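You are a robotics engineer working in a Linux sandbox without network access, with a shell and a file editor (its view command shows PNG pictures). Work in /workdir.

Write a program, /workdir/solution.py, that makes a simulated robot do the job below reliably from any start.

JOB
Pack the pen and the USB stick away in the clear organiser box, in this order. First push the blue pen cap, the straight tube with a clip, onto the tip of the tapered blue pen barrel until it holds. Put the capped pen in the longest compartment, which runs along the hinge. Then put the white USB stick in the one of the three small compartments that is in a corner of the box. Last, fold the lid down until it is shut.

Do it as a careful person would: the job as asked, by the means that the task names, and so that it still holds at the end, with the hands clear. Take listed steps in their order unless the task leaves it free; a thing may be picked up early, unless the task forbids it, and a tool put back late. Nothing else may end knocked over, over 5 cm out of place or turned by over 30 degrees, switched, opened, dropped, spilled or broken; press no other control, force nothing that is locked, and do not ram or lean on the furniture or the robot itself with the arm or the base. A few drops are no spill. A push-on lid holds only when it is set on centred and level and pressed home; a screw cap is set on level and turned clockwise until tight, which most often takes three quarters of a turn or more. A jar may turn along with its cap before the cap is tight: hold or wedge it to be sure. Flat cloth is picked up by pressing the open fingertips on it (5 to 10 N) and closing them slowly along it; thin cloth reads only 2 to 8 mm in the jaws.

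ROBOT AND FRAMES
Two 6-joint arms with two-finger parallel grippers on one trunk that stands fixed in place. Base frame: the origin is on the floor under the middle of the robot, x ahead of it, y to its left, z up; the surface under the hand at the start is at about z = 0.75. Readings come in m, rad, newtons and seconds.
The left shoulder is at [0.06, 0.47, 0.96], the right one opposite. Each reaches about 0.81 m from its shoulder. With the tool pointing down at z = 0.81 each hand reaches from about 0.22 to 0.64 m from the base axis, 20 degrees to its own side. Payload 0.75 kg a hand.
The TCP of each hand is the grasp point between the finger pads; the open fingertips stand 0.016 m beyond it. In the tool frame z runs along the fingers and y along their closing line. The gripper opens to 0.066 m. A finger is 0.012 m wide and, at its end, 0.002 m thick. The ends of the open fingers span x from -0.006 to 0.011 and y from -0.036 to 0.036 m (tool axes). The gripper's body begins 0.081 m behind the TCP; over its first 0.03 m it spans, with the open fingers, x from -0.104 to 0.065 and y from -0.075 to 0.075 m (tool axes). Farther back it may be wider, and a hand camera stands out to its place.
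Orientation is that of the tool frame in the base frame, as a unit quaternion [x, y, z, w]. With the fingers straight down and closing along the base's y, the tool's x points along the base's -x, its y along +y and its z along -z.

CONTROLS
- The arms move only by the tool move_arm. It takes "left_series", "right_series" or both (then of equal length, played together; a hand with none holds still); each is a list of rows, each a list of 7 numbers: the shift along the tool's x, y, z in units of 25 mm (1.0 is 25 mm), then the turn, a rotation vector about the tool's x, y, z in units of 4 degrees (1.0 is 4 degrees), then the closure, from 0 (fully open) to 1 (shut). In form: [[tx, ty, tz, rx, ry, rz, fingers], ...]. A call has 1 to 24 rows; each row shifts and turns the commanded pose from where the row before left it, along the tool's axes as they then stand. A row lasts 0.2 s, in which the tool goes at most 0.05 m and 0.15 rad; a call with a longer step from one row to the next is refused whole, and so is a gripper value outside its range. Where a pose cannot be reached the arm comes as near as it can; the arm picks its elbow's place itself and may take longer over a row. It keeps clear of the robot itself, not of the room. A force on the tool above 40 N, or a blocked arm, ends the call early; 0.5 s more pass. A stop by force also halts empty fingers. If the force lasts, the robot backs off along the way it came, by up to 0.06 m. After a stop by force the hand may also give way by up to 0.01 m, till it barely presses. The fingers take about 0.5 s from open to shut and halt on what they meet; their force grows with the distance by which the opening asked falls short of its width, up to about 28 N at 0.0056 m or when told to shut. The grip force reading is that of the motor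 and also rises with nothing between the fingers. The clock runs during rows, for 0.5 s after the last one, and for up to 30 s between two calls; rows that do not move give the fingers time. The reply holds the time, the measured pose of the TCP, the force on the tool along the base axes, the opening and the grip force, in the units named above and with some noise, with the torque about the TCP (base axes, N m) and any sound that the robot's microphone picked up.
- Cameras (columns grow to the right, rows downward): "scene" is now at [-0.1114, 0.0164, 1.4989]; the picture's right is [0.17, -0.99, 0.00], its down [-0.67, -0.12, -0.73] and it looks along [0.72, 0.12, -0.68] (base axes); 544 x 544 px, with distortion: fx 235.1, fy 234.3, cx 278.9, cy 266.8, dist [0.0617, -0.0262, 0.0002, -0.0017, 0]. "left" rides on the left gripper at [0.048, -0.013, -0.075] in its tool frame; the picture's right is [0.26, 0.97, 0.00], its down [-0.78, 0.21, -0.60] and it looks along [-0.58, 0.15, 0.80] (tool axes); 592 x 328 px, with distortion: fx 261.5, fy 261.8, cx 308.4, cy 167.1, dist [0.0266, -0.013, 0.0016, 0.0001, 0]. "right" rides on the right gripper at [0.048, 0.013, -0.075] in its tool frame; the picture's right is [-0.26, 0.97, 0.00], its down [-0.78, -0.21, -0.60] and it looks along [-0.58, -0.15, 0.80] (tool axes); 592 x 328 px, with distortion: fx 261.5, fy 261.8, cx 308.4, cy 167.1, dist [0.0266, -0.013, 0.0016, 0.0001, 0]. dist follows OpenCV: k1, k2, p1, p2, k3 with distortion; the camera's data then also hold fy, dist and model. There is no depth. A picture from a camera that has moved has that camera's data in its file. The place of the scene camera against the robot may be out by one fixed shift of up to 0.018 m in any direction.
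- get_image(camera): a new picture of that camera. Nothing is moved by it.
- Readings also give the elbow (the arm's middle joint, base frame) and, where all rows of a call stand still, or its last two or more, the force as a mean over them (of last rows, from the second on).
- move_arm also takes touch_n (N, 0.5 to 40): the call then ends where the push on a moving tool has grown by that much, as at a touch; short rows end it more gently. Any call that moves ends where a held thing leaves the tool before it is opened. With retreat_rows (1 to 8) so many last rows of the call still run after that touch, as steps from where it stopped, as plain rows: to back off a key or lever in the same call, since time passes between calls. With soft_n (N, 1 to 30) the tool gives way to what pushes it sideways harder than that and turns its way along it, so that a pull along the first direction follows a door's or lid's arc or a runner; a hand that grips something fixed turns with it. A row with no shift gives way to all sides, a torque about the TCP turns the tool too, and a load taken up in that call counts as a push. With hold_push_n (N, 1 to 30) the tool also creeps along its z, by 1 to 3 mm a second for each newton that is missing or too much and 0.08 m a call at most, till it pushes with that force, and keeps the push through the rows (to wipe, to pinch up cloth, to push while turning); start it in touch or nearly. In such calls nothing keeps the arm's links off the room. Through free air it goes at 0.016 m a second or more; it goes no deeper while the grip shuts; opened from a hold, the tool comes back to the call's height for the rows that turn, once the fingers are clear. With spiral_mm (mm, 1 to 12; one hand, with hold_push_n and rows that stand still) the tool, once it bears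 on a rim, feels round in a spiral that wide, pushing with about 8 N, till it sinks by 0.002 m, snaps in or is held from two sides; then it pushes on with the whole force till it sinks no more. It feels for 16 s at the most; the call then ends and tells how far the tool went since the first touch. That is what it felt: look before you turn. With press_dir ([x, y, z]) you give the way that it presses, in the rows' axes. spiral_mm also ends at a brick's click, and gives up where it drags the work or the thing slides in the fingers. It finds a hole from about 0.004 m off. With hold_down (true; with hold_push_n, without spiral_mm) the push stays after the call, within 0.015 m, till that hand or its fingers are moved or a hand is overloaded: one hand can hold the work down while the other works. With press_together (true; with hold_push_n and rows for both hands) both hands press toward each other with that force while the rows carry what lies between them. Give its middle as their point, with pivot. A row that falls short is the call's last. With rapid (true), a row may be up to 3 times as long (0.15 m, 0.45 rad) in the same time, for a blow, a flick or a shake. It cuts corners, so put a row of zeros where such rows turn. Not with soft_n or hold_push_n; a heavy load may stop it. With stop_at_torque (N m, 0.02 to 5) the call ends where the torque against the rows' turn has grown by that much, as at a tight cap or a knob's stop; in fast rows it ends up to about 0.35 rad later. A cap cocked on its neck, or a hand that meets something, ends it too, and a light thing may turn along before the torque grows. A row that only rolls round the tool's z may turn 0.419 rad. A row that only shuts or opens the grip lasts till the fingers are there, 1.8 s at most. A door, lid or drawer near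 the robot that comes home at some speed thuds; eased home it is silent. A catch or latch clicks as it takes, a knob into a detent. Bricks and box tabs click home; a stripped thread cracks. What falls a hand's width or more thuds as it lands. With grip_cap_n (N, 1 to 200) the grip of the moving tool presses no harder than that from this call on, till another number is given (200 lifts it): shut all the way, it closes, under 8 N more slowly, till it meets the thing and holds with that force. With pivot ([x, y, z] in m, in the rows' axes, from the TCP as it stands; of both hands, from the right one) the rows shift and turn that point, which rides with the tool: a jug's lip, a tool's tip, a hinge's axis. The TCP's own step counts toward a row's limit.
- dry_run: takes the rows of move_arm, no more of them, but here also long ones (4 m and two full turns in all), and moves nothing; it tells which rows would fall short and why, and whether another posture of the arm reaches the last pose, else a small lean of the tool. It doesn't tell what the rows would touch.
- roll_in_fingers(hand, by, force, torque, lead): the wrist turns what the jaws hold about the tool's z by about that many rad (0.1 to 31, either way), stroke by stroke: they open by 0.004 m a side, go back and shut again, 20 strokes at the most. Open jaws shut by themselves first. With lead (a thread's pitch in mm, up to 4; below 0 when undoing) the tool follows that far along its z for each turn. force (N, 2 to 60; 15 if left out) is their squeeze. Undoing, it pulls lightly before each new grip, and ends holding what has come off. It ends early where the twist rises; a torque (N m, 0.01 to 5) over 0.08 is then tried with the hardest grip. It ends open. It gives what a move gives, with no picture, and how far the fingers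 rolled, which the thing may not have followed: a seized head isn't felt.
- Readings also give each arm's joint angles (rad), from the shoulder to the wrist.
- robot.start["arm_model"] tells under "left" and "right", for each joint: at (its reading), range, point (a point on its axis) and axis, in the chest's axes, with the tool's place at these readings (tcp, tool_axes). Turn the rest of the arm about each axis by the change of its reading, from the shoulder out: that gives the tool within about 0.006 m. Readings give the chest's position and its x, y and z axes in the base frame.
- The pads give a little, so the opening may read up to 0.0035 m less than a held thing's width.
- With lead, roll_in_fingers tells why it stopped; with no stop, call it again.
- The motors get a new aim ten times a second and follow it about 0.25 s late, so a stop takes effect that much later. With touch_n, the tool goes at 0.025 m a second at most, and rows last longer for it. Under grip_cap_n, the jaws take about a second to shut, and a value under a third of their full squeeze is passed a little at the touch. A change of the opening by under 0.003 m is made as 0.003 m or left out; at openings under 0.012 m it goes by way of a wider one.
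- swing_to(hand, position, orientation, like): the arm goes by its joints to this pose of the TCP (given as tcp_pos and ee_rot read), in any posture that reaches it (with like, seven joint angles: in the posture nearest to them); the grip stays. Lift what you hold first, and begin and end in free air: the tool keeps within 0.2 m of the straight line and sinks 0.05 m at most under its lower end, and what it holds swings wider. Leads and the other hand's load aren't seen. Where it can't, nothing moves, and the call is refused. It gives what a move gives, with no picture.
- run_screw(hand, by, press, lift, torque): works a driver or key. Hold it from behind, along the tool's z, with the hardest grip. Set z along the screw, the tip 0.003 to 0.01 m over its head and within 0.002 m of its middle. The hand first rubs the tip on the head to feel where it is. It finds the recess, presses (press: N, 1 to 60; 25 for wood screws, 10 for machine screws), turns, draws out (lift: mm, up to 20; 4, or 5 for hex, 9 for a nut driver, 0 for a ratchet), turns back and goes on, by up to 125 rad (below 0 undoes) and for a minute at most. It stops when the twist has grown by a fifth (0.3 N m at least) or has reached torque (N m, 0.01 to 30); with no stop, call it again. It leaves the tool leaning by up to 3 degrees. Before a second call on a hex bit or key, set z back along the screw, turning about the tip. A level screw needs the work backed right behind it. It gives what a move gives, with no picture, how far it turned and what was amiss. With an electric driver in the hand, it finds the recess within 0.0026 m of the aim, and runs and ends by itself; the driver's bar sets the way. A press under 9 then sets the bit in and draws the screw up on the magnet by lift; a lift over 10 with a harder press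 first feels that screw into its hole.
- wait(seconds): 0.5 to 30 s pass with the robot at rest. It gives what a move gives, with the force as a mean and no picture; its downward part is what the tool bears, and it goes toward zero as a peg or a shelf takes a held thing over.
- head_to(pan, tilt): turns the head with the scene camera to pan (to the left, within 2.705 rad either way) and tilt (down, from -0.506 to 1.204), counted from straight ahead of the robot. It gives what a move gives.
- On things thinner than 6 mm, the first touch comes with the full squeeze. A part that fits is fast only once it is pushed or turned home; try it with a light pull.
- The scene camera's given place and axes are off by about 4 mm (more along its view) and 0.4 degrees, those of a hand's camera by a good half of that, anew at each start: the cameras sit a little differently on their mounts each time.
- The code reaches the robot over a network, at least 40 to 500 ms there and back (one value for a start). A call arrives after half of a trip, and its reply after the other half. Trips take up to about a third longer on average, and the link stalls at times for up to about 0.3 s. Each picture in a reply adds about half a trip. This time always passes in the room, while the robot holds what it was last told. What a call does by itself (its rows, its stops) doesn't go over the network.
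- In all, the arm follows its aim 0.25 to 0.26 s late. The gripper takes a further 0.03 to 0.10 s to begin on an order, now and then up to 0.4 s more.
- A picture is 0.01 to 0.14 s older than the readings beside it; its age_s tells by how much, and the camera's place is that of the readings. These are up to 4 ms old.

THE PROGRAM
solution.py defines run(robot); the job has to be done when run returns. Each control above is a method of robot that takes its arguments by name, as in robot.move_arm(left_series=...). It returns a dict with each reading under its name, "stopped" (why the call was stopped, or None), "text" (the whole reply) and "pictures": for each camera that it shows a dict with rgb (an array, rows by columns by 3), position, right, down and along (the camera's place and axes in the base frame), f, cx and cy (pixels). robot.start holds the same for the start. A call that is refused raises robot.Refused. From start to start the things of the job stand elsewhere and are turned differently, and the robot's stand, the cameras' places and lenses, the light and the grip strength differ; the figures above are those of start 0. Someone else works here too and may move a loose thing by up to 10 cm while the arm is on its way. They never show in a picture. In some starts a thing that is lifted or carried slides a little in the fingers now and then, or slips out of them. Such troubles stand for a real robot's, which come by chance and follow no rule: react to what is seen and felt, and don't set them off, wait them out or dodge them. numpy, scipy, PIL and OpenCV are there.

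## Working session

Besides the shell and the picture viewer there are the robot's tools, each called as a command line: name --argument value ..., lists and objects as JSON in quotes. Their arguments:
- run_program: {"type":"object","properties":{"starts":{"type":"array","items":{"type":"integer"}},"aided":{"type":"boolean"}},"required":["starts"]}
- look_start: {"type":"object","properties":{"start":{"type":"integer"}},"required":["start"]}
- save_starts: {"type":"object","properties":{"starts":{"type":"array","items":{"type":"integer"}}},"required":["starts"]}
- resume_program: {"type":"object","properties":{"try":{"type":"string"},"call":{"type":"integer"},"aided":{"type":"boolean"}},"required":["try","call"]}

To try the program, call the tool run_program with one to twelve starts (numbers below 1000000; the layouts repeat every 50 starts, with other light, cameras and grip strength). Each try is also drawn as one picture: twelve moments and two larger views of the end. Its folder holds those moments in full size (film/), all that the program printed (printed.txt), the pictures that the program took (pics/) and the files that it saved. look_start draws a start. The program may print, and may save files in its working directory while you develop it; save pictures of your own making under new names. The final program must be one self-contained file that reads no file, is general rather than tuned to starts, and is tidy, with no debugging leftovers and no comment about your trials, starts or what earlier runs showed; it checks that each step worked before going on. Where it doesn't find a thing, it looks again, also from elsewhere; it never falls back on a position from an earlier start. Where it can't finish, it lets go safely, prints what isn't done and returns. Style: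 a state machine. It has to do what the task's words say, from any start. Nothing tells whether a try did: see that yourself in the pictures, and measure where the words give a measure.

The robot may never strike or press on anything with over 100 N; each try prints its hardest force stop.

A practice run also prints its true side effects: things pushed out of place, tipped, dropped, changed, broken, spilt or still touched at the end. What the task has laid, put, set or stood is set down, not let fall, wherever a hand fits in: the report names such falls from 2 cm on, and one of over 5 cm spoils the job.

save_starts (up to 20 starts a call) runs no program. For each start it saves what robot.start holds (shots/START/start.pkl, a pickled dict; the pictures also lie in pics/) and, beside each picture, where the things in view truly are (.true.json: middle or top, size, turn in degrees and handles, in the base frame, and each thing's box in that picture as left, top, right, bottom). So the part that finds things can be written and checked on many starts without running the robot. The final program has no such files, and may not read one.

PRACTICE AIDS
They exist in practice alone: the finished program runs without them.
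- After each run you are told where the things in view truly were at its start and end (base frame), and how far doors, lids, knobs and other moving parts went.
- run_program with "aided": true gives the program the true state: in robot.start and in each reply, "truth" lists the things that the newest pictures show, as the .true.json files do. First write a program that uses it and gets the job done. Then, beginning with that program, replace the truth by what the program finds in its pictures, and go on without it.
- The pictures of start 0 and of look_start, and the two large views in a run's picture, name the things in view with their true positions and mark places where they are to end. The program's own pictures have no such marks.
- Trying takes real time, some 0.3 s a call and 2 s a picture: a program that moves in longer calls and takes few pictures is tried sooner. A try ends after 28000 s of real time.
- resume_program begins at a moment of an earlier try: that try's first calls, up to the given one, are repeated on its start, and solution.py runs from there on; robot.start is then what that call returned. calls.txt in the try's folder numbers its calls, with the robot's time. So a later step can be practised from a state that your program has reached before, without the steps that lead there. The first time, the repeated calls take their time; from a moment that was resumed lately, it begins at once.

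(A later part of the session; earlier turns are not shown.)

```bash
cd /workdir; ls; wc -l src/*.py; cat src/a_base.py src/b_box.py
```

```text
__pycache__
boxm.pkl
cal.py
e.py
ea.py
edit.py
err0.py
fit1.pkl
fit1.py
fit2.pkl
fit2.py
fit3.py
fr.pkl
fr.py
fr2.py
fr3.py
fr4.py
fr5.py
geo.py
ik1.py
kin.py
lib0.py
log9.pkl
mk.sh
mont.py
off.py
pics
plot.py
rec.py
replay.py
runs
sh.py
shots
solution.py
src
st1.py
start0
t1.py
t10.py
t11.py
t12.py
t13.py
t14.py
t15.py
t16.py
t17.py
t18.py
t19.py
t2.py
t20.py
t21.py
t3.py
t4.py
t5.py
t6.py
t7.py
t8.py
t9.py
tab.py
tr.py
v
x1.py
  173 src/a_base.py
  167 src/b_box.py
  209 src/c_pieces.py
  298 src/d_rig.py
  126 src/e_plan.py
  100 src/e_zcap.py
  457 src/f_job.py
 1530 total
"""Cap the pen, pack it and the USB stick in the organiser box, and shut the lid.

Lengths are in metres. A pose is a 4 x 4 matrix in the base frame. "As read" is what the motors
report; every other pose is corrected by a calibration made on the box at the start of the job.
"""
import contextlib
import enum
import itertools
import math

import cv2
import numpy as np
from scipy import ndimage
from scipy.optimize import least_squares
from scipy.spatial.transform import Rotation

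TABLE = 0.75
UP = np.array([0.0, 0.0, 1.0])


class Setback(Exception):
    """A step did not work; the state machine decides how to go on."""


# ---------------------------------------------------------------- geometry

def turn(vector):
    return cv2.Rodrigues(np.asarray(vector, float))[0]


def turn_vector(matrix):
    return Rotation.from_matrix(matrix).as_rotvec()


def unit(vector):
    vector = np.asarray(vector, float)
    return vector / np.linalg.norm(vector, axis=-1, keepdims=True)


def spin(axis, degrees):
    return turn(np.eye(3)["xyz".index(axis)] * math.radians(degrees))


def frame(position=(0, 0, 0), rotation=np.eye(3)):
    pose = np.eye(4)
    pose[:3, :3], pose[:3, 3] = rotation, position
    return pose


def flat_frame(x, y, yaw):
    return frame((x, y, TABLE), turn(UP * yaw))


def carry(pose, points):
    return np.asarray(points, float) @ pose[:3, :3].T + pose[:3, 3]


def shifted(pose, shift):
    return frame(pose[:3, 3] + shift, pose[:3, :3])


def gap(a, b):
    """Shift and turn, along the base axes, that take pose a to pose b."""
    return np.r_[b[:3, 3] - a[:3, 3], turn_vector(b[:3, :3] @ a[:3, :3].T)]


def bearing(direction):
    return math.degrees(math.atan2(direction[1], direction[0]))


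def hand_pose(position, heading, roll=0.0, pitch=0.0):
    """Fingers down and tool x at the heading, then rolled about tool x and pitched about tool y."""
    return frame(position, spin("z", heading) @ spin("x", 180 + roll) @ spin("y", pitch))


def backed(hand, distance):
    return hand @ frame((0, 0, -distance))


def between(a, b, part):
    change = part * gap(a, b)
    return frame(a[:3, 3] + change[:3], turn(change[3:]) @ a[:3, :3])


def resampled(points, marks, at):
    """The rows of points, which stand at the marks, interpolated at other marks."""
    return np.transpose([np.interp(at, marks, column) for column in np.transpose(points)])


class Chain:
    """The kinematics of one arm."""

    def __init__(self, model, chest):
        self.used = [j for j, (low, high) in enumerate(model["range"]) if high > low]
        self.zero = np.array(model["at"])[self.used]
        self.low, self.high = np.array(model["range"])[self.used].T
        self.axes = unit(np.array(model["axis"])[self.used])
        self.points = np.array(model["point"])[self.used] + chest
        axes = Rotation.from_matrix(np.transpose(model["tool_axes"])).as_matrix()
        self.tool = frame(np.add(model["tcp"], chest), axes)

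    def links(self, q):
        moved = [np.eye(4)]
        for axis, point, angle in zip(self.axes, self.points, q - self.zero):
            rotation = turn(axis * angle)
            moved.append(moved[-1] @ frame(point - rotation @ point, rotation))
        return moved

    def pose(self, q):
        return self.links(q)[-1] @ self.tool

    def jacobian(self, q, point):
        links = self.links(q)
        axes = [link[:3, :3] @ axis for link, axis in zip(links, self.axes)]
        points = [carry(link, on_axis) for link, on_axis in zip(links, self.points)]
        return np.vstack([np.cross(axes, point - points).T, np.transpose(axes)])

    def solve(self, goal, q):
        """The joint angles near q that give the pose, or None."""
        for _ in range(40):
            pose = self.pose(q)
            miss = gap(pose, goal)
            if np.abs(miss).max() < 1e-6:
                return q
            jac = self.jacobian(q, pose[:3, 3])
            step = np.linalg.solve(jac.T @ jac + 1e-6 * np.eye(6), jac.T @ miss)
            q = q + step * min(1.0, 0.3 / np.abs(step).max())
        return None


# ---------------------------------------------------------------- pictures

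class View:
    """A picture with the pose of its camera (x right, y down, z along the view)."""

    def __init__(self, picture, arm=None):
        self.arm = arm
        self.rgb = np.asarray(picture["rgb"], np.float32)
        self.lens = np.array([[picture["f"], 0, picture["cx"]],
                              [0, picture.get("fy", picture["f"]), picture["cy"]], [0, 0, 1]])
        self.dist = np.array(picture.get("dist", np.zeros(5)), float)
        axes = np.transpose([picture["right"], picture["down"], picture["along"]])
        self.as_read = frame(picture["position"], Rotation.from_matrix(axes).as_matrix())
        self.pose = self.as_read

    def pixels(self, local):
        depth = np.maximum(local[..., 2], 1e-3)
        x, y = local[..., 0] / depth, local[..., 1] / depth
        k1, k2, p1, p2, k3 = self.dist
        r2 = np.minimum(x * x + y * y, 2.5)
        scale = 1 + r2 * (k1 + r2 * (k2 + r2 * k3))
        plane = np.stack([x * scale + 2 * p1 * x * y + p2 * (r2 + 2 * x * x),
                          y * scale + 2 * p2 * x * y + p1 * (r2 + 2 * y * y)], -1)
        return plane * self.lens.diagonal()[:2] + self.lens[:2, 2]

    def project(self, points, pose=None):
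        pose = self.pose if pose is None else pose
        return self.pixels((np.asarray(points) - pose[:3, 3]) @ pose[:3, :3])

    def ridges(self):
        """How much thin lines stand out brighter than their surroundings."""
        blue = cv2.GaussianBlur(self.rgb[..., 2], (0, 0), 0.7)
        ground = cv2.morphologyEx(blue, cv2.MORPH_OPEN, cv2.getStructuringElement(cv2.MORPH_ELLIPSE, (7, 7)))
        return np.minimum((blue - ground) / (ground + 0.5 * blue.mean()), 0.2)


def warmth(rgb):
    return (rgb[..., 0] - rgb[..., 2]) / (rgb[..., 0] + rgb[..., 2] + 20)


def sample(image, pixels, outside=0.0):
    return ndimage.map_coordinates(image, [pixels[..., 1], pixels[..., 0]], order=1, cval=outside)


# ---------------------------------------------------------------- the box
# Its frame: origin on the table under its middle, x toward the hinge, y along the hinge.

BOX_HALF = np.array([0.098, 0.1705])
RIM = 0.054
HINGE = np.array([0.104, 0.0, 0.053])
FLOOR = 0.002
LID_LENGTH = 0.2
LID_DEPTH = 0.013
SHUT_HEIGHT = 0.064
UPRIGHT = 0.4  # the share of its outline that must show for the lid to count as standing
LONG_COMPARTMENT = np.array([[-0.001, -0.1675], [0.095, 0.0635]])
CORNER_COMPARTMENT = np.array([[-0.089, -0.167], [-0.003, -0.085]])


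def lid_frame(box, angle):
    """Origin on the hinge, x out of the lid's outer face, z toward its free edge."""
    return box @ frame(HINGE, spin("y", angle - 90))


def box_lines():
    """Points on the box's bright lines, their directions, and how well each line marks a place."""
    straight = [((-0.095, -0.15), (-0.095, 0.15), 0.3), ((0.099, -0.15), (0.099, 0.15), 0.0),
                ((-0.07, 0.17), (0.08, 0.17), 0.3), ((-0.07, -0.17), (0.08, -0.17), 0.3),
                ((-0.0025, -0.16), (-0.0025, 0.06), 1.0), ((-0.08, 0.0656), (0.085, 0.0656), 1.0),
                ((-0.08, -0.0836), (-0.01, -0.0836), 1.0), ((-0.08, -0.0038), (-0.01, -0.0038), 1.0)]
    rows = []
    for a, b, trust in straight:
        for point in np.linspace(a, b, round(math.dist(a, b) / 0.008)):
            rows.append([*point, RIM, *unit(np.subtract(b, a)), 0, trust])
    for x in (-0.0607, 0.0655):
        for y in (-0.135, 0.135):
            for angle in np.arange(12) * math.pi / 6:
                c, s = math.cos(angle), math.sin(angle)
                rows.append([x + 0.0136 * c, y + 0.0136 * s, 0.003, -s, c, 0, 1.0])
    rows = np.array(rows)
    return rows[:, :3], rows[:, 3:6], rows[:, 6]


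BOX_POINTS, BOX_DIRECTIONS, BOX_TRUST = box_lines()


class BoxMatch:
    """The bright lines of a picture that lie within reach (pixels) of where the box's should be."""

    def __init__(self, view, box, reach):
        self.view = view
        pixels = view.project(carry(box, BOX_POINTS))
        along = unit(view.project(carry(box, BOX_POINTS + 1e-3 * BOX_DIRECTIONS)) - pixels)
        across = along[:, ::-1] * [-1, 1]
        steps = np.arange(-reach, reach + 0.01, 0.25)
        line, ridges = pixels[:, None] + steps[:, None] * across[:, None], view.ridges()
        strength = np.mean([sample(ridges, line + k * along[:, None]) for k in (-1, 0, 1)], 0)
        best = (strength * np.exp(-0.5 * (steps / reach) ** 2)).argmax(1)
        found = (strength.max(1) > 0.035) & (best > 0) & (best < len(steps) - 1) & (BOX_TRUST > 0)
        self.points, self.weighted = BOX_POINTS[found], (across * BOX_TRUST[:, None])[found]
        self.pixels = (pixels + steps[best, None] * across)[found]

    def misses(self, box, camera):
        return ((self.view.project(carry(box, self.points), camera) - self.pixels) * self.weighted).sum(1)

    def support(self, box):
        """How many of the matched points agree with this pose of the box."""
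        misses = self.misses(box, self.view.pose) / np.linalg.norm(self.weighted, axis=1)
        return int((np.abs(misses) < 0.8).sum())


def robust_fit(misses, start):
    return least_squares(misses, start, loss="soft_l1", f_scale=0.5, x_scale="jac", max_nfev=30).x


def find_box(view):
    """The box's x, y and yaw from a picture of the whole table, and how many points support it."""
    cell, half = 0.003, 66
    xs, ys = np.arange(0.1, 0.9, cell), np.arange(-0.55, 0.55, cell)
    grid = np.stack([*np.meshgrid(xs, ys, indexing="ij"), np.full((len(xs), len(ys)), TABLE + RIM)], -1)
    plan = sample(np.minimum(view.ridges(), 0.08), view.project(grid)).astype(np.float32)
    best = (-np.inf, None)
    for yaw in np.radians(np.arange(-60, 61, 2)):
        cells = np.round(BOX_POINTS[BOX_POINTS[:, 2] == RIM] @ turn(UP * yaw).T / cell).astype(int) + half
        lines = np.zeros((2 * half + 1,) * 2, np.float32)
        lines[cells[:, 0], cells[:, 1]] = 1
        pattern = cv2.GaussianBlur(lines, (0, 0), 1.2) - cv2.GaussianBlur(lines, (0, 0), 5)
        _, score, _, (j, i) = cv2.minMaxLoc(cv2.matchTemplate(plan, pattern, cv2.TM_CCORR))
        if score > best[0]:
            best = (score, np.array([xs[i + half], ys[j + half], yaw]))
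    return refit_box(view, best[1])


def refit_box(view, place):
    for reach in (3, 2):
        match, start = BoxMatch(view, flat_frame(*place), reach), place
        place = robust_fit(lambda p: np.r_[match.misses(flat_frame(*p), view.pose), (p - start) * 10], start)
    return place, match.support(flat_frame(*place))


def aim_at_box(view, box, spread):
    """Correct a hand picture's camera pose, wrong by up to spread degrees, till the box fits."""
    ridges = cv2.GaussianBlur(np.minimum(view.ridges(), 0.12), (0, 0), 2.0)
    ridges -= cv2.GaussianBlur(ridges, (0, 0), 8.0)
    fine, coarse = np.arange(-spread, spread + 0.1, 0.75), np.arange(-spread, spread + 0.1, 2.0)
    turns = np.radians(np.stack(np.meshgrid(fine, fine, coarse), -1).reshape(-1, 3))
    turns = Rotation.from_rotvec(turns).as_matrix()
    local = carry(np.linalg.inv(view.pose) @ box, BOX_POINTS)
    scores = np.concatenate([sample(ridges, view.pixels(local @ part)).sum(1) for part in np.array_split(turns, 8)])
    start = view.pose @ frame(rotation=turns[scores.argmax()])
    change = np.zeros(6)
    view.pose = start
    for reach in (7, 5, 3):
        match = BoxMatch(view, box, reach)
        change = robust_fit(lambda c: np.r_[match.misses(box, start @ frame(c[:3], turn(c[3:]))), c * 30], change)
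        view.pose = start @ frame(change[:3], turn(change[3:]))
    return match


def lid_angle(view, box):
    """The angle at which the lid's outline best parts bare table from table seen through the lid."""
    rows = [[y, z, np.sign(y), 0] for y in (-0.17, 0.17) for z in np.arange(0.06, 0.19, 0.008)]
    rows = np.array(rows + [[y, LID_LENGTH, 0, 1] for y in np.arange(-0.15, 0.151, 0.01)])
    angles = np.arange(70, 106)
    outside, inside = (view.project([carry(lid_frame(box, angle), np.insert(rows[:, :2] + way * rows[:, 2:], 0, 0.005, 1))
                                     for angle in angles]) for way in (0.008, -0.006))
    rgb = cv2.GaussianBlur(view.rgb, (0, 0), 0.8)
    warmer, darker = (sample(image, outside) - sample(image, inside) for image in (warmth(rgb), -rgb[..., 2]))
    scores = ndimage.gaussian_filter1d(((warmer > 0.04) & (darker > 0)).mean(1), 1.5)
    return int(angles[scores.argmax()]), scores.max()


def block(pose, low, high):
    return np.linalg.inv(pose @ frame(np.add(low, high) / 2)), np.subtract(high, low) / 2


class Room:
    """The box, its lid and the robot's stand, as blocks to keep clear of."""

    WALLS = [(-0.098, -0.17, -0.092, 0.17), (0.096, -0.17, 0.101, 0.17), (-0.098, -0.1715, 0.1, -0.167),
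             (-0.098, 0.167, 0.1, 0.1715), (-0.0035, -0.17, -0.001, 0.066), (-0.095, 0.0645, 0.1, 0.0667),
             (-0.095, -0.085, -0.002, -0.0825), (-0.095, -0.005, -0.002, -0.0027)]
    # The upright lid topples at a touch, so its face, side rims and latch edge are padded.
    LID_GUARD = [(0.0, -0.17, 0.17, 0.0, 0.2), (-0.01, -0.18, -0.155, 0.0, 0.2), (-0.01, 0.155, 0.18, 0.0, 0.2),
                 (-0.02, -0.18, 0.18, 0.185, 0.222)]

    def __init__(self, place, lid):
        self.place, self.box, self.lid = place, flat_frame(*place), lid
        hinged = lid_frame(self.box, lid)
        stand = block(np.eye(4), (-0.4, -0.7, 0.0), (0.165, 0.7, 0.83))
        walls = [block(self.box, (x0, y0, 0), (x1, y1, RIM + 0.001)) for x0, y0, x1, y1 in self.WALLS]
        guard = [block(hinged, (x, y0, z0), (0.05, y1, z1)) for x, y0, y1, z0, z1 in self.LID_GUARD]
        self.inverses, self.halves = map(np.array, zip(stand, *walls, *guard))
        self.hulls = [stand, block(self.box, (*-BOX_HALF, 0), (*BOX_HALF, RIM)),
                      block(hinged, (0, -BOX_HALF[1], 0), (LID_DEPTH, BOX_HALF[1], LID_LENGTH))]

    def clearance(self, points):
        local = points @ self.inverses[:, :3, :3].swapaxes(1, 2) + self.inverses[:, None, :3, 3]
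        beyond = np.abs(local) - self.halves[:, None]
        return (np.linalg.norm(np.maximum(beyond, 0), axis=-1) + np.minimum(beyond.max(-1), 0)).min()

    def hides(self, eye, points):
        """Which of the points lie in or behind the box, the lid or the stand."""
        hidden = np.zeros(points.shape[:-1], bool)
        for inverse, half in self.hulls:
            start = carry(inverse, eye)
            ray = carry(inverse, points) - start + 1e-9
            a, b = (-half - 0.006 - start) / ray, (half + 0.006 - start) / ray
            hidden |= np.maximum(np.minimum(a, b).max(-1), 0) < np.minimum(np.maximum(a, b).min(-1), 1)
        return hidden
```

```bash
cd /workdir; cat src/c_pieces.py
```

```text
# ---------------------------------------------------------------- the loose pieces
# A piece's frame: origin in its middle, x toward its head (the cap's mouth, the barrel's tip,
# the stick's plug, the pen's barrel), z up as it lies.

WOOD = np.array([130.0, 105.0, 80.0])


def blueness(rgb):
    return np.clip(((rgb[..., 2] - rgb[..., :2].max(-1)) / (rgb[..., 2] + 12) - 0.08) / 0.36, 0, 1)


def coolness(rgb):
    """A laxer test for blue, for pieces that are only a few pixels wide."""
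    return np.clip(0.45 + 3 * (rgb[..., 2] - rgb[..., 0]) / (rgb[..., 2] + rgb[..., 0] + 10), 0, 1)


def whiteness(rgb):
    return np.clip(np.minimum(rgb[..., 1:].min(-1) - 0.6 * rgb[..., 0], rgb[..., 1] - 80) / 50, 0, 1)


class Piece:
    """A kind of loose thing. Profiles list x and half width, in mm, of its coloured parts and its metal head."""

    def __init__(self, name, length, height, grip_at, profile, metal=()):
        self.name, self.length, self.height, self.grip_at = name, length, height, grip_at
        self.profile, self.metal = np.array(profile) / 1000, np.array(metal).reshape(-1, 2) / 1000
        self.span = self.profile[[0, -1], 0]
        self.width = 2 * np.interp(grip_at, *self.profile.T)
        self.girth = 2 * np.interp(np.linspace(*self.span), *self.profile.T).mean()
        self.is_round = self.width < 1.2 * height

    def body(self):
        """Points on the piece's surface, for keeping it clear of other things."""
        return np.array([[x, y * self.width / 2, z * self.height / 2] for x in np.linspace(-0.5, 0.5, 12) * self.length
                         for y, z in ((1, 0), (-1, 0), (0, 1), (0, -1))])

    def core(self, pose):
        """The ends of the line that runs inside the coloured part."""
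        return carry(pose, np.outer(self.span + [0.007, -0.007], (1, 0, 0)))

    def outline(self, eye):
        """Points on a round piece's edge as seen from the eye, their outward directions, and which are metal."""
        near, along = unit(eye * [0, 1, 1]), np.array([1.0, 0, 0])
        side = np.cross(near, along)
        rows = [[*(x * along + radius * (math.sin(a) * side + math.cos(a) * near)), *way * along, False]
                for (x, radius), way in zip(self.profile[[0, -1]], (-1, 1)) for a in np.linspace(-0.8, 0.8, 6)]
        for profile in (self.profile, self.metal):
            rows += [[*(x * along + way * np.interp(x, *profile.T) * side), *way * side, profile is self.metal]
                     for x in np.arange(profile[0, 0] + 0.001, profile[-1, 0], 0.0015) for way in (-1, 1)]
        rows = np.array(rows)
        return rows[:, :3], rows[:, 3:6], rows[:, 6] > 0


CAP = Piece("pen cap", 0.062, 0.0136, -0.004, [(-20.8, 5.8), (-16, 6.3), (-10, 6.6), (27.2, 6.6)],
            metal=[(27.2, 6.8), (30.5, 6.8)])
BARREL = Piece("pen barrel", 0.076, 0.012, -0.004,
               [(-33.5, 3.3), (-26, 4.7), (-18, 5.4), (-10, 5.8), (2, 5.8), (11.6, 5.6), (11.8, 4.4), (20.8, 4.2)],
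               metal=[(21, 4.1), (25, 3.7), (30, 2.5), (35, 1.0), (36.5, 0.6)])
PEN = Piece("capped pen", 0.112, 0.0136, -0.008,
            [(-45.8, 5.8), (-35, 6.6), (2.2, 6.6), (6.1, 5.6), (28, 5.8), (44, 4.7), (51.5, 3.3)])
STICK = Piece("USB stick", 0.061, 0.011, -0.003,
              [(-30.5, 4), (-28, 8.5), (-24, 11.3), (-19, 12), (9, 12), (14, 11.3), (18, 8.5), (20.5, 4)])
CAP_IN_PEN = frame((-0.025, 0, 0))
BARREL_IN_PEN = frame((0.018, 0, 0), spin("z", 180))


def balanced(view, points):
    """The picture with its light evened out, so that the bare table at the points has its usual colour."""
    pixels = view.project(points)
    colours = np.stack([sample(view.rgb[..., c], pixels) for c in range(3)], -1)
    wooden = colours[colours[:, 0] > 1.1 * colours[:, 2] + 4]
    return view.rgb * (WOOD / np.median(wooden, 0) if len(wooden) > 20 else 1)


def table_grid(low, high, cell):
    xs, ys = np.arange(low[0], high[0], cell), np.arange(low[1], high[1], cell)
    return np.stack([*np.meshgrid(xs, ys, indexing="ij"), np.full((len(xs), len(ys)), TABLE + 0.007)], -1)


class Patch:
    """A patch of a piece's colour on the table."""

    def __init__(self, points, cell):
        self.axis = np.linalg.eigh(np.cov(points.T))[1][:, -1]
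        low, high = np.percentile((points - points.mean(0)) @ self.axis, [0.3, 99.7])
        self.centre = points.mean(0) + self.axis * (low + high) / 2
        self.length = high - low + cell
        self.girth = len(points) * cell ** 2 / self.length

    def misfit(self, piece):
        """Under 1 where the patch has the size of the piece."""
        return math.hypot((self.length - np.ptp(piece.span)) / 0.006, (self.girth / piece.girth - 1) / 0.2)


def find_patches(view, piece, low, high, room):
    """The patches of the piece's colour between two corners on the table.

    The box is pale and bluish itself: in it, only a hand's camera tells the pieces apart.
    """
    cell = 0.0006 if view.arm else 0.0015
    grid = table_grid(low, high, cell)
    rgb, pixels = cv2.GaussianBlur(balanced(view, grid[::8, ::8].reshape(-1, 3)), (0, 0), 0.6), view.project(grid)
    tint = whiteness if not piece.is_round else blueness if view.arm else coolness
    mask = sample(tint(rgb), pixels) > 0.45
    if tint is not blueness:
        red = sample(rgb[..., 0], pixels)
        ground = ndimage.grey_opening(red, (round(0.03 / cell),) * 2)
        stands_out = (red > 1.25 * ground) & (view.arm is not None)
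        mask[mask] = stands_out[mask] | ~room.hides(view.pose[:3, 3], grid[mask])
    operation, radius = (cv2.MORPH_CLOSE, 0.0035) if piece.is_round else (cv2.MORPH_OPEN, 0.0075)
    disc = cv2.getStructuringElement(cv2.MORPH_ELLIPSE, (round(radius / cell) * 2 + 1,) * 2)
    labels, _ = ndimage.label(cv2.morphologyEx(mask.astype(np.uint8), operation, disc))
    patches = []
    for label, part in enumerate(ndimage.find_objects(labels), 1):
        points = grid[part][labels[part] == label]
        if 0.3 < len(points) * cell ** 2 / (np.ptp(piece.span) * piece.girth) < 3:
            patches.append(Patch(points, cell))
    return patches


def lying_pose(view, piece, patch):
    """The piece's pose. Of the patch's two ends, one has more bare metal beyond it than the other."""
    stubs = piece.length / 2 + piece.span * [1, -1]
    beyond = patch.length / 2 + np.linspace(stubs.min() + 0.002, stubs.max() - 0.001, 8)
    rgb = balanced(view, table_grid(patch.centre - 0.06, patch.centre + 0.06, 0.004).reshape(-1, 3))
    wood = [np.mean([sample(warmth(rgb), view.project(patch.centre + way * beyond[:, None] * patch.axis + side))
                     for side in np.outer([-0.001, 0, 0.001], np.cross(UP, patch.axis))]) for way in (1, -1)]
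    head = patch.axis * (1 if (wood[0] < wood[1]) == (stubs[1] > stubs[0]) else -1)
    middle = patch.centre - head * piece.span.mean()
    return frame((*middle[:2], TABLE + piece.height / 2), spin("z", bearing(head)))


class OutlineMatch:
    """The edges in a picture that lie within reach (pixels) of the outline of a round piece at this pose.

    With search, the outline is first slid by up to that many pixels to where it fits the blue best,
    leaving out the line (two points) along which another blue piece lies.
    """

    def __init__(self, view, piece, pose, reach, search=0, other=None):
        self.view = view
        rgb = cv2.GaussianBlur(view.rgb, (0, 0), 0.6)
        points, outward, metal = piece.outline(carry(np.linalg.inv(pose), view.pose[:3, 3]))
        pixels = view.project(carry(pose, points))
        along = unit(view.project(carry(pose, points + [0.001, 0, 0])) - pixels)
        across = along[:, ::-1] * [-1, 1]
        across *= np.sign(((view.project(carry(pose, points + 0.001 * outward)) - pixels) * across).sum(1))[:, None]
        sides = outward[:, 0] == 0
        normals = np.where(sides[:, None], across, along * outward[:, :1])
        if search:
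            blue = blueness(rgb)
            if other is not None:
                cv2.line(blue, *view.project(other).round().astype(int).tolist(), 0.0, 52)
            shifts = np.mgrid[-search:search + 1:2, -search:search + 1:2].reshape(2, -1).T
            inner, outer = (sample(blue, (pixels + way * normals)[~metal] + shifts[:, None], np.nan) for way in (-2.5, 2.5))
            fits = np.nansum((inner - outer) * np.where(sides, 1, 2)[~metal], 1)
            pixels = pixels + shifts[(fits * np.exp(-(shifts ** 2).sum(1) / (2 * search) ** 2)).argmax()]
        steps = np.arange(-reach - 2, reach + 2.01, 0.25)
        colours = np.stack([sample(rgb[..., c], pixels + steps[:, None, None] * normals, np.nan) for c in range(3)], -1)
        ground = colours[-4:].mean(0)
        unlike = np.linalg.norm(colours - ground, axis=-1) / (0.3 * np.linalg.norm(ground, axis=-1) + 10)
        inside = np.where(metal, np.minimum(unlike, 1), blueness(colours))
        strength = np.nan_to_num(-ndimage.gaussian_filter1d(inside, 4, axis=0, order=1, mode="nearest"))
        best = (strength * np.exp(-0.3 * (steps[:, None] / reach) ** 2)).argmax(0)
        found = (strength.max(0) > 0.025) & (np.abs(steps[best]) < reach) & np.isfinite(inside).all(0)
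        self.points, self.normals, self.sides = points[found], normals[found], sides[found]
        self.pixels = (pixels + steps[best, None] * normals)[found]

    def misses(self, pose, swell):
        """In pixels. Swell is how much wider blur makes the piece look."""
        return ((self.view.project(carry(pose, self.points)) - self.pixels) * self.normals).sum(1) + swell * self.sides


class PairFit:
    """How two arms hold their pieces, fitted to a picture from each hand; both pictures show both pieces.

    offset is the shift from where the second arm has its hand to where the first sees it.
    """

    PAIRS = list(itertools.product(range(2), repeat=2))  # who holds the piece, and who sees it
    DOUBT = np.r_[[0.004, 0.0006, 0.002, 0.09, 0.012] * 2, [0.004] * 3, [1.5] * 4]

    def __init__(self, views, offset=(0, 0, 0)):
        self.views, self.matches = views, {}
        start = x = np.r_[np.zeros(10), offset, np.zeros(4)]
        for reach, own, across in ((6, 30, None), (6, 0, 40), (5, 0, 0), (3, 0, 0)):
            for holder, seer in self.PAIRS:
                search = own if holder == seer else across
                if search is not None:
                    other = None if holder == seer else views[seer].arm.held.core(self.pose(x, seer, seer))
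                    self.matches[holder, seer] = OutlineMatch(views[seer], views[holder].arm.held,
                                                              self.pose(x, holder, seer), reach, search, other)
            x = robust_fit(lambda x: 0.5 * np.concatenate([*self.misses(x).values(), (x - start) / self.DOUBT]), x)
        self.grips, self.offset = [self.grip(x, 0), self.grip(x, 1)], x[10:13]
        self.supports = {pair: int((np.abs(misses) < 1.2).sum()) for pair, misses in self.misses(x).items()}
        self.second_in_first = np.linalg.inv(self.pose(x, 0, 0)) @ self.pose(x, 1, 0)
        self.x = x

    def grip(self, x, holder):
        change, pads = x[5 * holder:][:5], frame((0, 0, TIP - 0.006))
        return pads @ frame(change[:3], turn([0, *change[3:]])) @ np.linalg.inv(pads) @ self.views[holder].arm.grip

    def pose(self, x, holder, seer):
        return shifted(self.views[holder].hand @ self.grip(x, holder), x[10:13] * (holder - seer))

    def misses(self, x):
        return {pair: match.misses(self.pose(x, *pair), x[13 + self.PAIRS.index(pair)])
                for pair, match in self.matches.items()}
```

```bash
cd /workdir; cat src/d_rig.py
```

```text
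# ---------------------------------------------------------------- the robot

FULL_OPENING = 0.066
TIP = 0.016
FINGER_CORNERS = np.array([[0.008, -0.0335, TIP], [0.008, 0.0335, TIP]])
# Joint friction: how far the aim must lead each joint (rad) to turn it backward, and forward.
LEAD = np.array([[-4, -35, -10, -6, -4, -6], [5, -2, 5, 4, 9, 9]]) * 1e-3
STIFFNESS = np.array([200, 300, 300, 100, 100, 50])  # N m per rad
# Likely size of an arm's errors: joint offsets, shift of its base, shift and turn of its camera.
ARM_DOUBT = np.r_[[0.012] * 3, [0.05] * 3, [0.004] * 3, [0.002] * 3, [0.004] * 3]
SCENE_DOUBT = np.r_[[0.012] * 3, [0.007] * 3]


def hand_body():
    """Points on the edges of the gripper's rail, camera, bracket and wrist."""
    parts = [((-0.024, -0.075, -0.1), (0.022, 0.075, -0.074)), ((0.022, -0.035, -0.1), (0.067, 0.035, -0.07)),
             ((-0.122, -0.028, -0.15), (-0.024, 0.028, -0.085)), ((-0.04, -0.035, -0.23), (0.035, 0.035, -0.1))]
    return np.vstack([np.linspace(a, b, 2 + int(math.dist(a, b) / 0.012)) for part in parts
                      for a, b in itertools.combinations(itertools.product(*zip(*part)), 2)
                      if np.count_nonzero(np.subtract(a, b)) == 1])


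BODY = hand_body()
FINGER = np.array([[x * min(0.006 + 0.38 * up, 0.028), y * min(0.002 + 0.48 * up, 0.028), TIP - up]
                   for up in np.arange(0, 0.09, 0.003) for x, y in ((-1, 0), (1, 0), (-1, 1), (0, 1), (1, 1))])


def hand_points(opening, piece=None, grip=None):
    """Points on the hand, and on what it holds, in the tool frame."""
    finger = FINGER + [0, opening / 2, 0]
    return np.vstack([finger, finger * [1, -1, 1], BODY, *([carry(grip, piece.body())] if piece else [])])


class Arm:
    """What is known of one arm: its readings, its calibration and the aim its motors were given."""

    def __init__(self, name, start):
        self.name, self.side = name, 1 if name == "left" else -1
        self.chain = Chain(start["arm_model"][name], start["chest position"])
        self.mount = np.linalg.inv(self.chain.tool) @ View(start["pictures"][name]).as_read
        self.error = np.zeros(len(ARM_DOUBT))
        self.lead = LEAD.copy()
        self.closure, self.load = 0.0, np.zeros(6)
        self.held = self.grip = None
        self.read(start)
        self.aim, self.aim_known, self.way = self.q, False, np.zeros(6)

    def read(self, reply):
        turned = Rotation.from_quat(reply[self.name + "_ee_rot"]).as_matrix()
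        angles = np.array(reply[self.name + "_joint angles"])[self.chain.used]
        exact = self.chain.solve(frame(reply[self.name + "_tcp_pos"], turned), angles)
        self.q = exact if exact is not None and np.abs(exact - angles).max() < 0.01 else angles
        self.opening = reply[self.name + "_opening"]
        self.squeeze = reply[self.name + "_grip_force"]
        self.force = np.array(reply[self.name + "_ft_force"])

    @property
    def pose(self):
        return self.pose_at(self.q, self.error)

    @property
    def points(self):
        return hand_points(self.opening, self.held, self.grip)

    def still_holds(self):
        if self.held and not -0.005 < self.opening - self.held.width < 0.005:
            self.held = None
        return self.held is not None

    def check_hold(self):
        piece = self.held
        if not self.still_holds():
            raise Setback(f"the {piece.name} is not in the fingers")

    def pose_at(self, q, error):
        return shifted(self.chain.pose(q + error[:6]), error[6:9])

    def mount_with(self, error):
        return shifted(self.mount, error[9:12]) @ frame(rotation=turn(error[12:]))

    def joints_for(self, pose, near=None):
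        """The joint readings at which the hand truly has this pose, or None."""
        reach = pose[:3, 3] - self.error[6:9] - 0.2 * pose[:3, 2] - self.chain.points[1]
        if np.linalg.norm(reach) > 0.601:
            return None
        if near is None:
            waist = self.chain.zero[0] + self.chain.axes[0, 2] * math.radians(
                bearing(reach) - bearing(self.chain.tool[:3, 3] - self.chain.points[0]))
            seed = np.array([waist, 0.3, 1.6, 0.0, 1.2, 0.0])
            seed[5] = self.chain.axes[5] @ self.chain.tool[:3, 2] * turn_vector(
                self.chain.pose(seed)[:3, :3].T @ pose[:3, :3])[2]
        else:
            seed = near + self.error[:6]
        q = self.chain.solve(shifted(pose, -self.error[6:9]), seed)
        if q is None:
            return None
        if near is None and q[4] < 0:
            q = q * [1, 1, 1, 1, -1, 1] + [0, 0, 0, math.pi, 0, math.pi]
        q = q - self.error[:6]
        if near is None:
            q = (q + math.pi) % math.tau - math.pi
        in_range = np.all(q > self.chain.low + 0.05) and np.all(q < self.chain.high - 0.05)
        return q if in_range and q[2] > 0.3 and q[4] > 0.2 else None

    def path_through(self, poses, near=None):
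        """The joint readings for each of the poses in turn, or None."""
        path = []
        for pose in poses:
            near = self.joints_for(pose, near)
            if near is None:
                return None
            path.append(near)
        return path

    def aims(self, path):
        """The motors' present aim, then those that take the joints along the path against friction and load."""
        aims, anchor, self.way = [self.aim], self.q, np.zeros(6)
        for q in path:
            moves = np.abs(q - anchor) > 0.001
            self.way, anchor = np.where(moves, np.sign(q - anchor), self.way), np.where(moves, q, anchor)
            aims.append(q + self.load + self.lead.mean(0) + self.way * np.diff(self.lead, axis=0)[0] / 2)
        return aims

    def rows(self, aims):
        steps = [np.linalg.inv(a) @ b for a, b in itertools.pairwise(map(self.chain.pose, aims))]
        return [[*(step[:3, 3] / 0.025).tolist(), *(np.degrees(turn_vector(step[:3, :3])) / 4).tolist(), self.closure]
                for step in steps]

    def row_counts(self, path, shift, angle):
        """How many rows of that size each step of the path takes."""
        return [rows_for(a, b, shift, angle) + 1e-6 for a, b in itertools.pairwise(map(self.chain.pose, path))]

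    def learn_friction(self):
        for row, sign in enumerate((-1, 1)):
            seen = np.clip(self.aim - self.q, LEAD[row] - 0.014, LEAD[row] + 0.014)
            self.lead[row] = np.where(self.way == sign, seen, self.lead[row])
        self.lead[1] = np.maximum(self.lead[1], self.lead[0] + 0.002)


class Rig:
    """Moves the arms by their true poses and takes pictures with true camera poses."""

    def __init__(self, robot):
        self.robot = robot
        self.left, self.right = self.arms = [Arm(name, robot.start) for name in ("left", "right")]
        self.scene_error = np.zeros(6)
        self.sounds = []

    def take(self, reply):
        for arm in self.arms:
            arm.read(reply)
        return self.listen(reply)["stopped"]

    def listen(self, reply):
        self.sounds += [line for line in reply["text"].splitlines() if line.startswith("heard")]
        return reply

    def heard(self, sound):
        return any(sound in line for line in self.sounds)

    def play(self, paths, free=True, **options):
        """Take the arms along paths of equal length. Moves through free air teach the joints' friction."""
        aims = {arm: arm.aims(path) for arm, path in paths.items()}
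        marks = np.cumsum([0, *np.ceil(np.max([arm.row_counts(aims[arm], 0.04, 0.13) for arm in aims], 0))])
        for first in range(0, int(marks[-1]), 24):
            parts = {arm: resampled(aims[arm], marks, np.arange(first, min(first + 24, marks[-1]) + 1)) for arm in aims}
            try:
                stopped = self.take(self.robot.move_arm(
                    **{arm.name + "_series": arm.rows(part) for arm, part in parts.items()}, **options))
            except self.robot.Refused as refusal:
                raise Setback(f"a move was refused: {refusal}") from None
            for arm, part in parts.items():
                arm.aim, arm.aim_known = (arm.q, False) if stopped else (part[-1], arm.aim_known)
            if stopped:
                raise Setback(f"a move was stopped: {stopped}")
        if free:
            for arm in paths:
                arm.learn_friction()

    def renew_aim(self, arm):
        """Give the motors an absolute aim, from which the rows count again. Only in free air."""
        q = arm.q + LEAD.mean(0)
        pose = arm.chain.pose(q)
        try:
            self.take(self.robot.swing_to(hand=arm.name, position=pose[:3, 3].tolist(),
                                          orientation=Rotation.from_matrix(pose[:3, :3]).as_quat().tolist()))
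        except self.robot.Refused:
            return
        arm.aim, arm.aim_known, arm.lead = q, True, LEAD.copy()

    def travel(self, routes):
        """Go through free air along routes of joint readings."""
        for arm in routes:
            if not arm.aim_known:
                self.renew_aim(arm)
        marks = {arm: np.cumsum([0, *arm.row_counts(route, 0.025, 0.1)]) for arm, route in routes.items()}
        parts = np.linspace(0, 1, math.ceil(max(mark[-1] for mark in marks.values())) + 1)[1:]
        self.play({arm: resampled(route, marks[arm], parts * marks[arm][-1]) for arm, route in routes.items()})

    def line(self, goals, step=0.02, within=None, free=True):
        """Go straight; with within, go on correcting till the hands are that near their goals."""
        count = math.ceil(max(1, *(rows_for(arm.pose, pose, step) for arm, pose in goals.items())))
        parts = np.linspace(0, 1, count + 1)[1:]
        paths = {arm: arm.path_through([between(arm.pose, pose, part) for part in parts], arm.q)
                 for arm, pose in goals.items()}
        if None in paths.values():
            raise Setback("a straight move is out of reach")
        self.play(paths, free)
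        for _ in range((5 if free else 2) if within else 0):
            off = [arm for arm, pose in goals.items() if rows_for(arm.pose, pose, within, 12 * within) > 1]
            if not off:
                break
            self.play({arm: paths[arm][-1:] for arm in off}, free)

    def press(self, goals, point, forces):
        """Hold the hands at their goals and have each push with its force at the point."""
        paths = {arm: arm.path_through([pose] * 2, arm.q) for arm, pose in goals.items()}
        if None in paths.values():
            raise Setback("the place to press is out of reach")
        try:
            for arm in goals:
                arm.load = arm.chain.jacobian(arm.q, point)[:3].T @ forces[arm] / STIFFNESS
            self.play(paths, free=False)
        finally:
            for arm in goals:
                arm.load = np.zeros(6)

    def fingers(self, arm, opening):
        """Set the opening while the arm's aim stays as it is."""
        arm.closure = float(np.clip(1 - opening / FULL_OPENING, 0, 1))
        self.take(self.robot.move_arm(**{arm.name + "_series": [[0] * 6 + [arm.closure]] * 2}))

    def look(self, arm=None):
        """A picture from the arm's hand camera, or else from the scene camera."""
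        name = arm.name if arm else "scene"
        view = View(self.listen(self.robot.get_image(camera=name))["pictures"][name], arm)
        if arm:
            exact = arm.chain.solve(view.as_read @ np.linalg.inv(arm.mount), arm.q)
            view.q = arm.q if exact is None else exact
            view.hand = arm.pose_at(view.q, arm.error)
        view.pose = camera_pose(view, arm.error if arm else self.scene_error)
        return view

    def calibrate(self, views, place):
        """Fit the errors of both arms and of the scene camera, and the box's place, to the pictures."""
        size = len(ARM_DOUBT)
        doubt = np.r_[ARM_DOUBT, ARM_DOUBT, SCENE_DOUBT]
        corners = {arm: [finger_corners(view) for view in views if view.arm is arm] for arm in self.arms}

        def split(x):
            return {self.left: x[:size], self.right: x[size:2 * size], None: x[2 * size:-3]}

        def misses(x):
            errors, box = split(x), flat_frame(*x[-3:])
            parts = [0.5 * match.misses(box, camera_pose(match.view, errors[match.view.arm])) for match in matches]
            for match in {match.view.arm: match for match in matches if match.view.arm}.values():
                arm = match.view.arm
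                seen = np.median(corners[arm], 0)
                parts.append((match.view.project(FINGER_CORNERS, arm.mount_with(errors[arm])) - seen).ravel())
            return np.concatenate([*parts, 0.5 * x[:-3] / doubt])

        x = np.r_[self.left.error, self.right.error, self.scene_error, place]
        for reach in (3, 2):
            matches = [BoxMatch(view, flat_frame(*x[-3:]), reach) for view in views]
            x = robust_fit(misses, x)
            for view in views:
                view.pose = camera_pose(view, split(x)[view.arm])
        self.left.error, self.right.error, self.scene_error = split(x).values()
        return x[-3:], [match.support(flat_frame(*x[-3:])) for match in matches]


def rows_for(a, b, shift, angle=0.1):
    change = gap(a, b)
    return max(np.linalg.norm(change[:3]) / shift, np.linalg.norm(change[3:]) / angle)


def camera_pose(view, error):
    if view.arm:
        return view.arm.pose_at(view.q, error) @ view.arm.mount_with(error)
    return frame(view.as_read[:3, 3] + error[:3], turn(error[3:]) @ view.as_read[:3, :3])


def finger_corners(view):
    """The pixels of the outer corners of the open fingertips, which tie the camera to the fingers."""
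    arm, found = view.arm, []
    bright = cv2.GaussianBlur(view.rgb.max(2), (0, 0), 0.6)
    for corner, pixel in zip(FINGER_CORNERS, view.project(FINGER_CORNERS, arm.mount)):
        near_finger = corner[1] * arm.side < 0
        outward = (0.8 * arm.side, -0.6) if near_finger else (-0.05 * arm.side, -1)
        x, y = pixel.astype(int) - 20
        patch = cv2.resize(bright[y:y + 41, x:x + 41], None, fx=4, fy=4, interpolation=cv2.INTER_CUBIC)
        labels, _ = ndimage.label(patch < np.percentile(patch, [5, 60]).mean())
        finger = np.argwhere(labels == np.bincount(labels[labels > 0]).argmax())[:, ::-1]
        reach = finger @ outward
        found.append((finger[reach > reach.max() - 1.5].mean(0) + 0.5) / 4 - 0.5 + (x, y))
    return found
```

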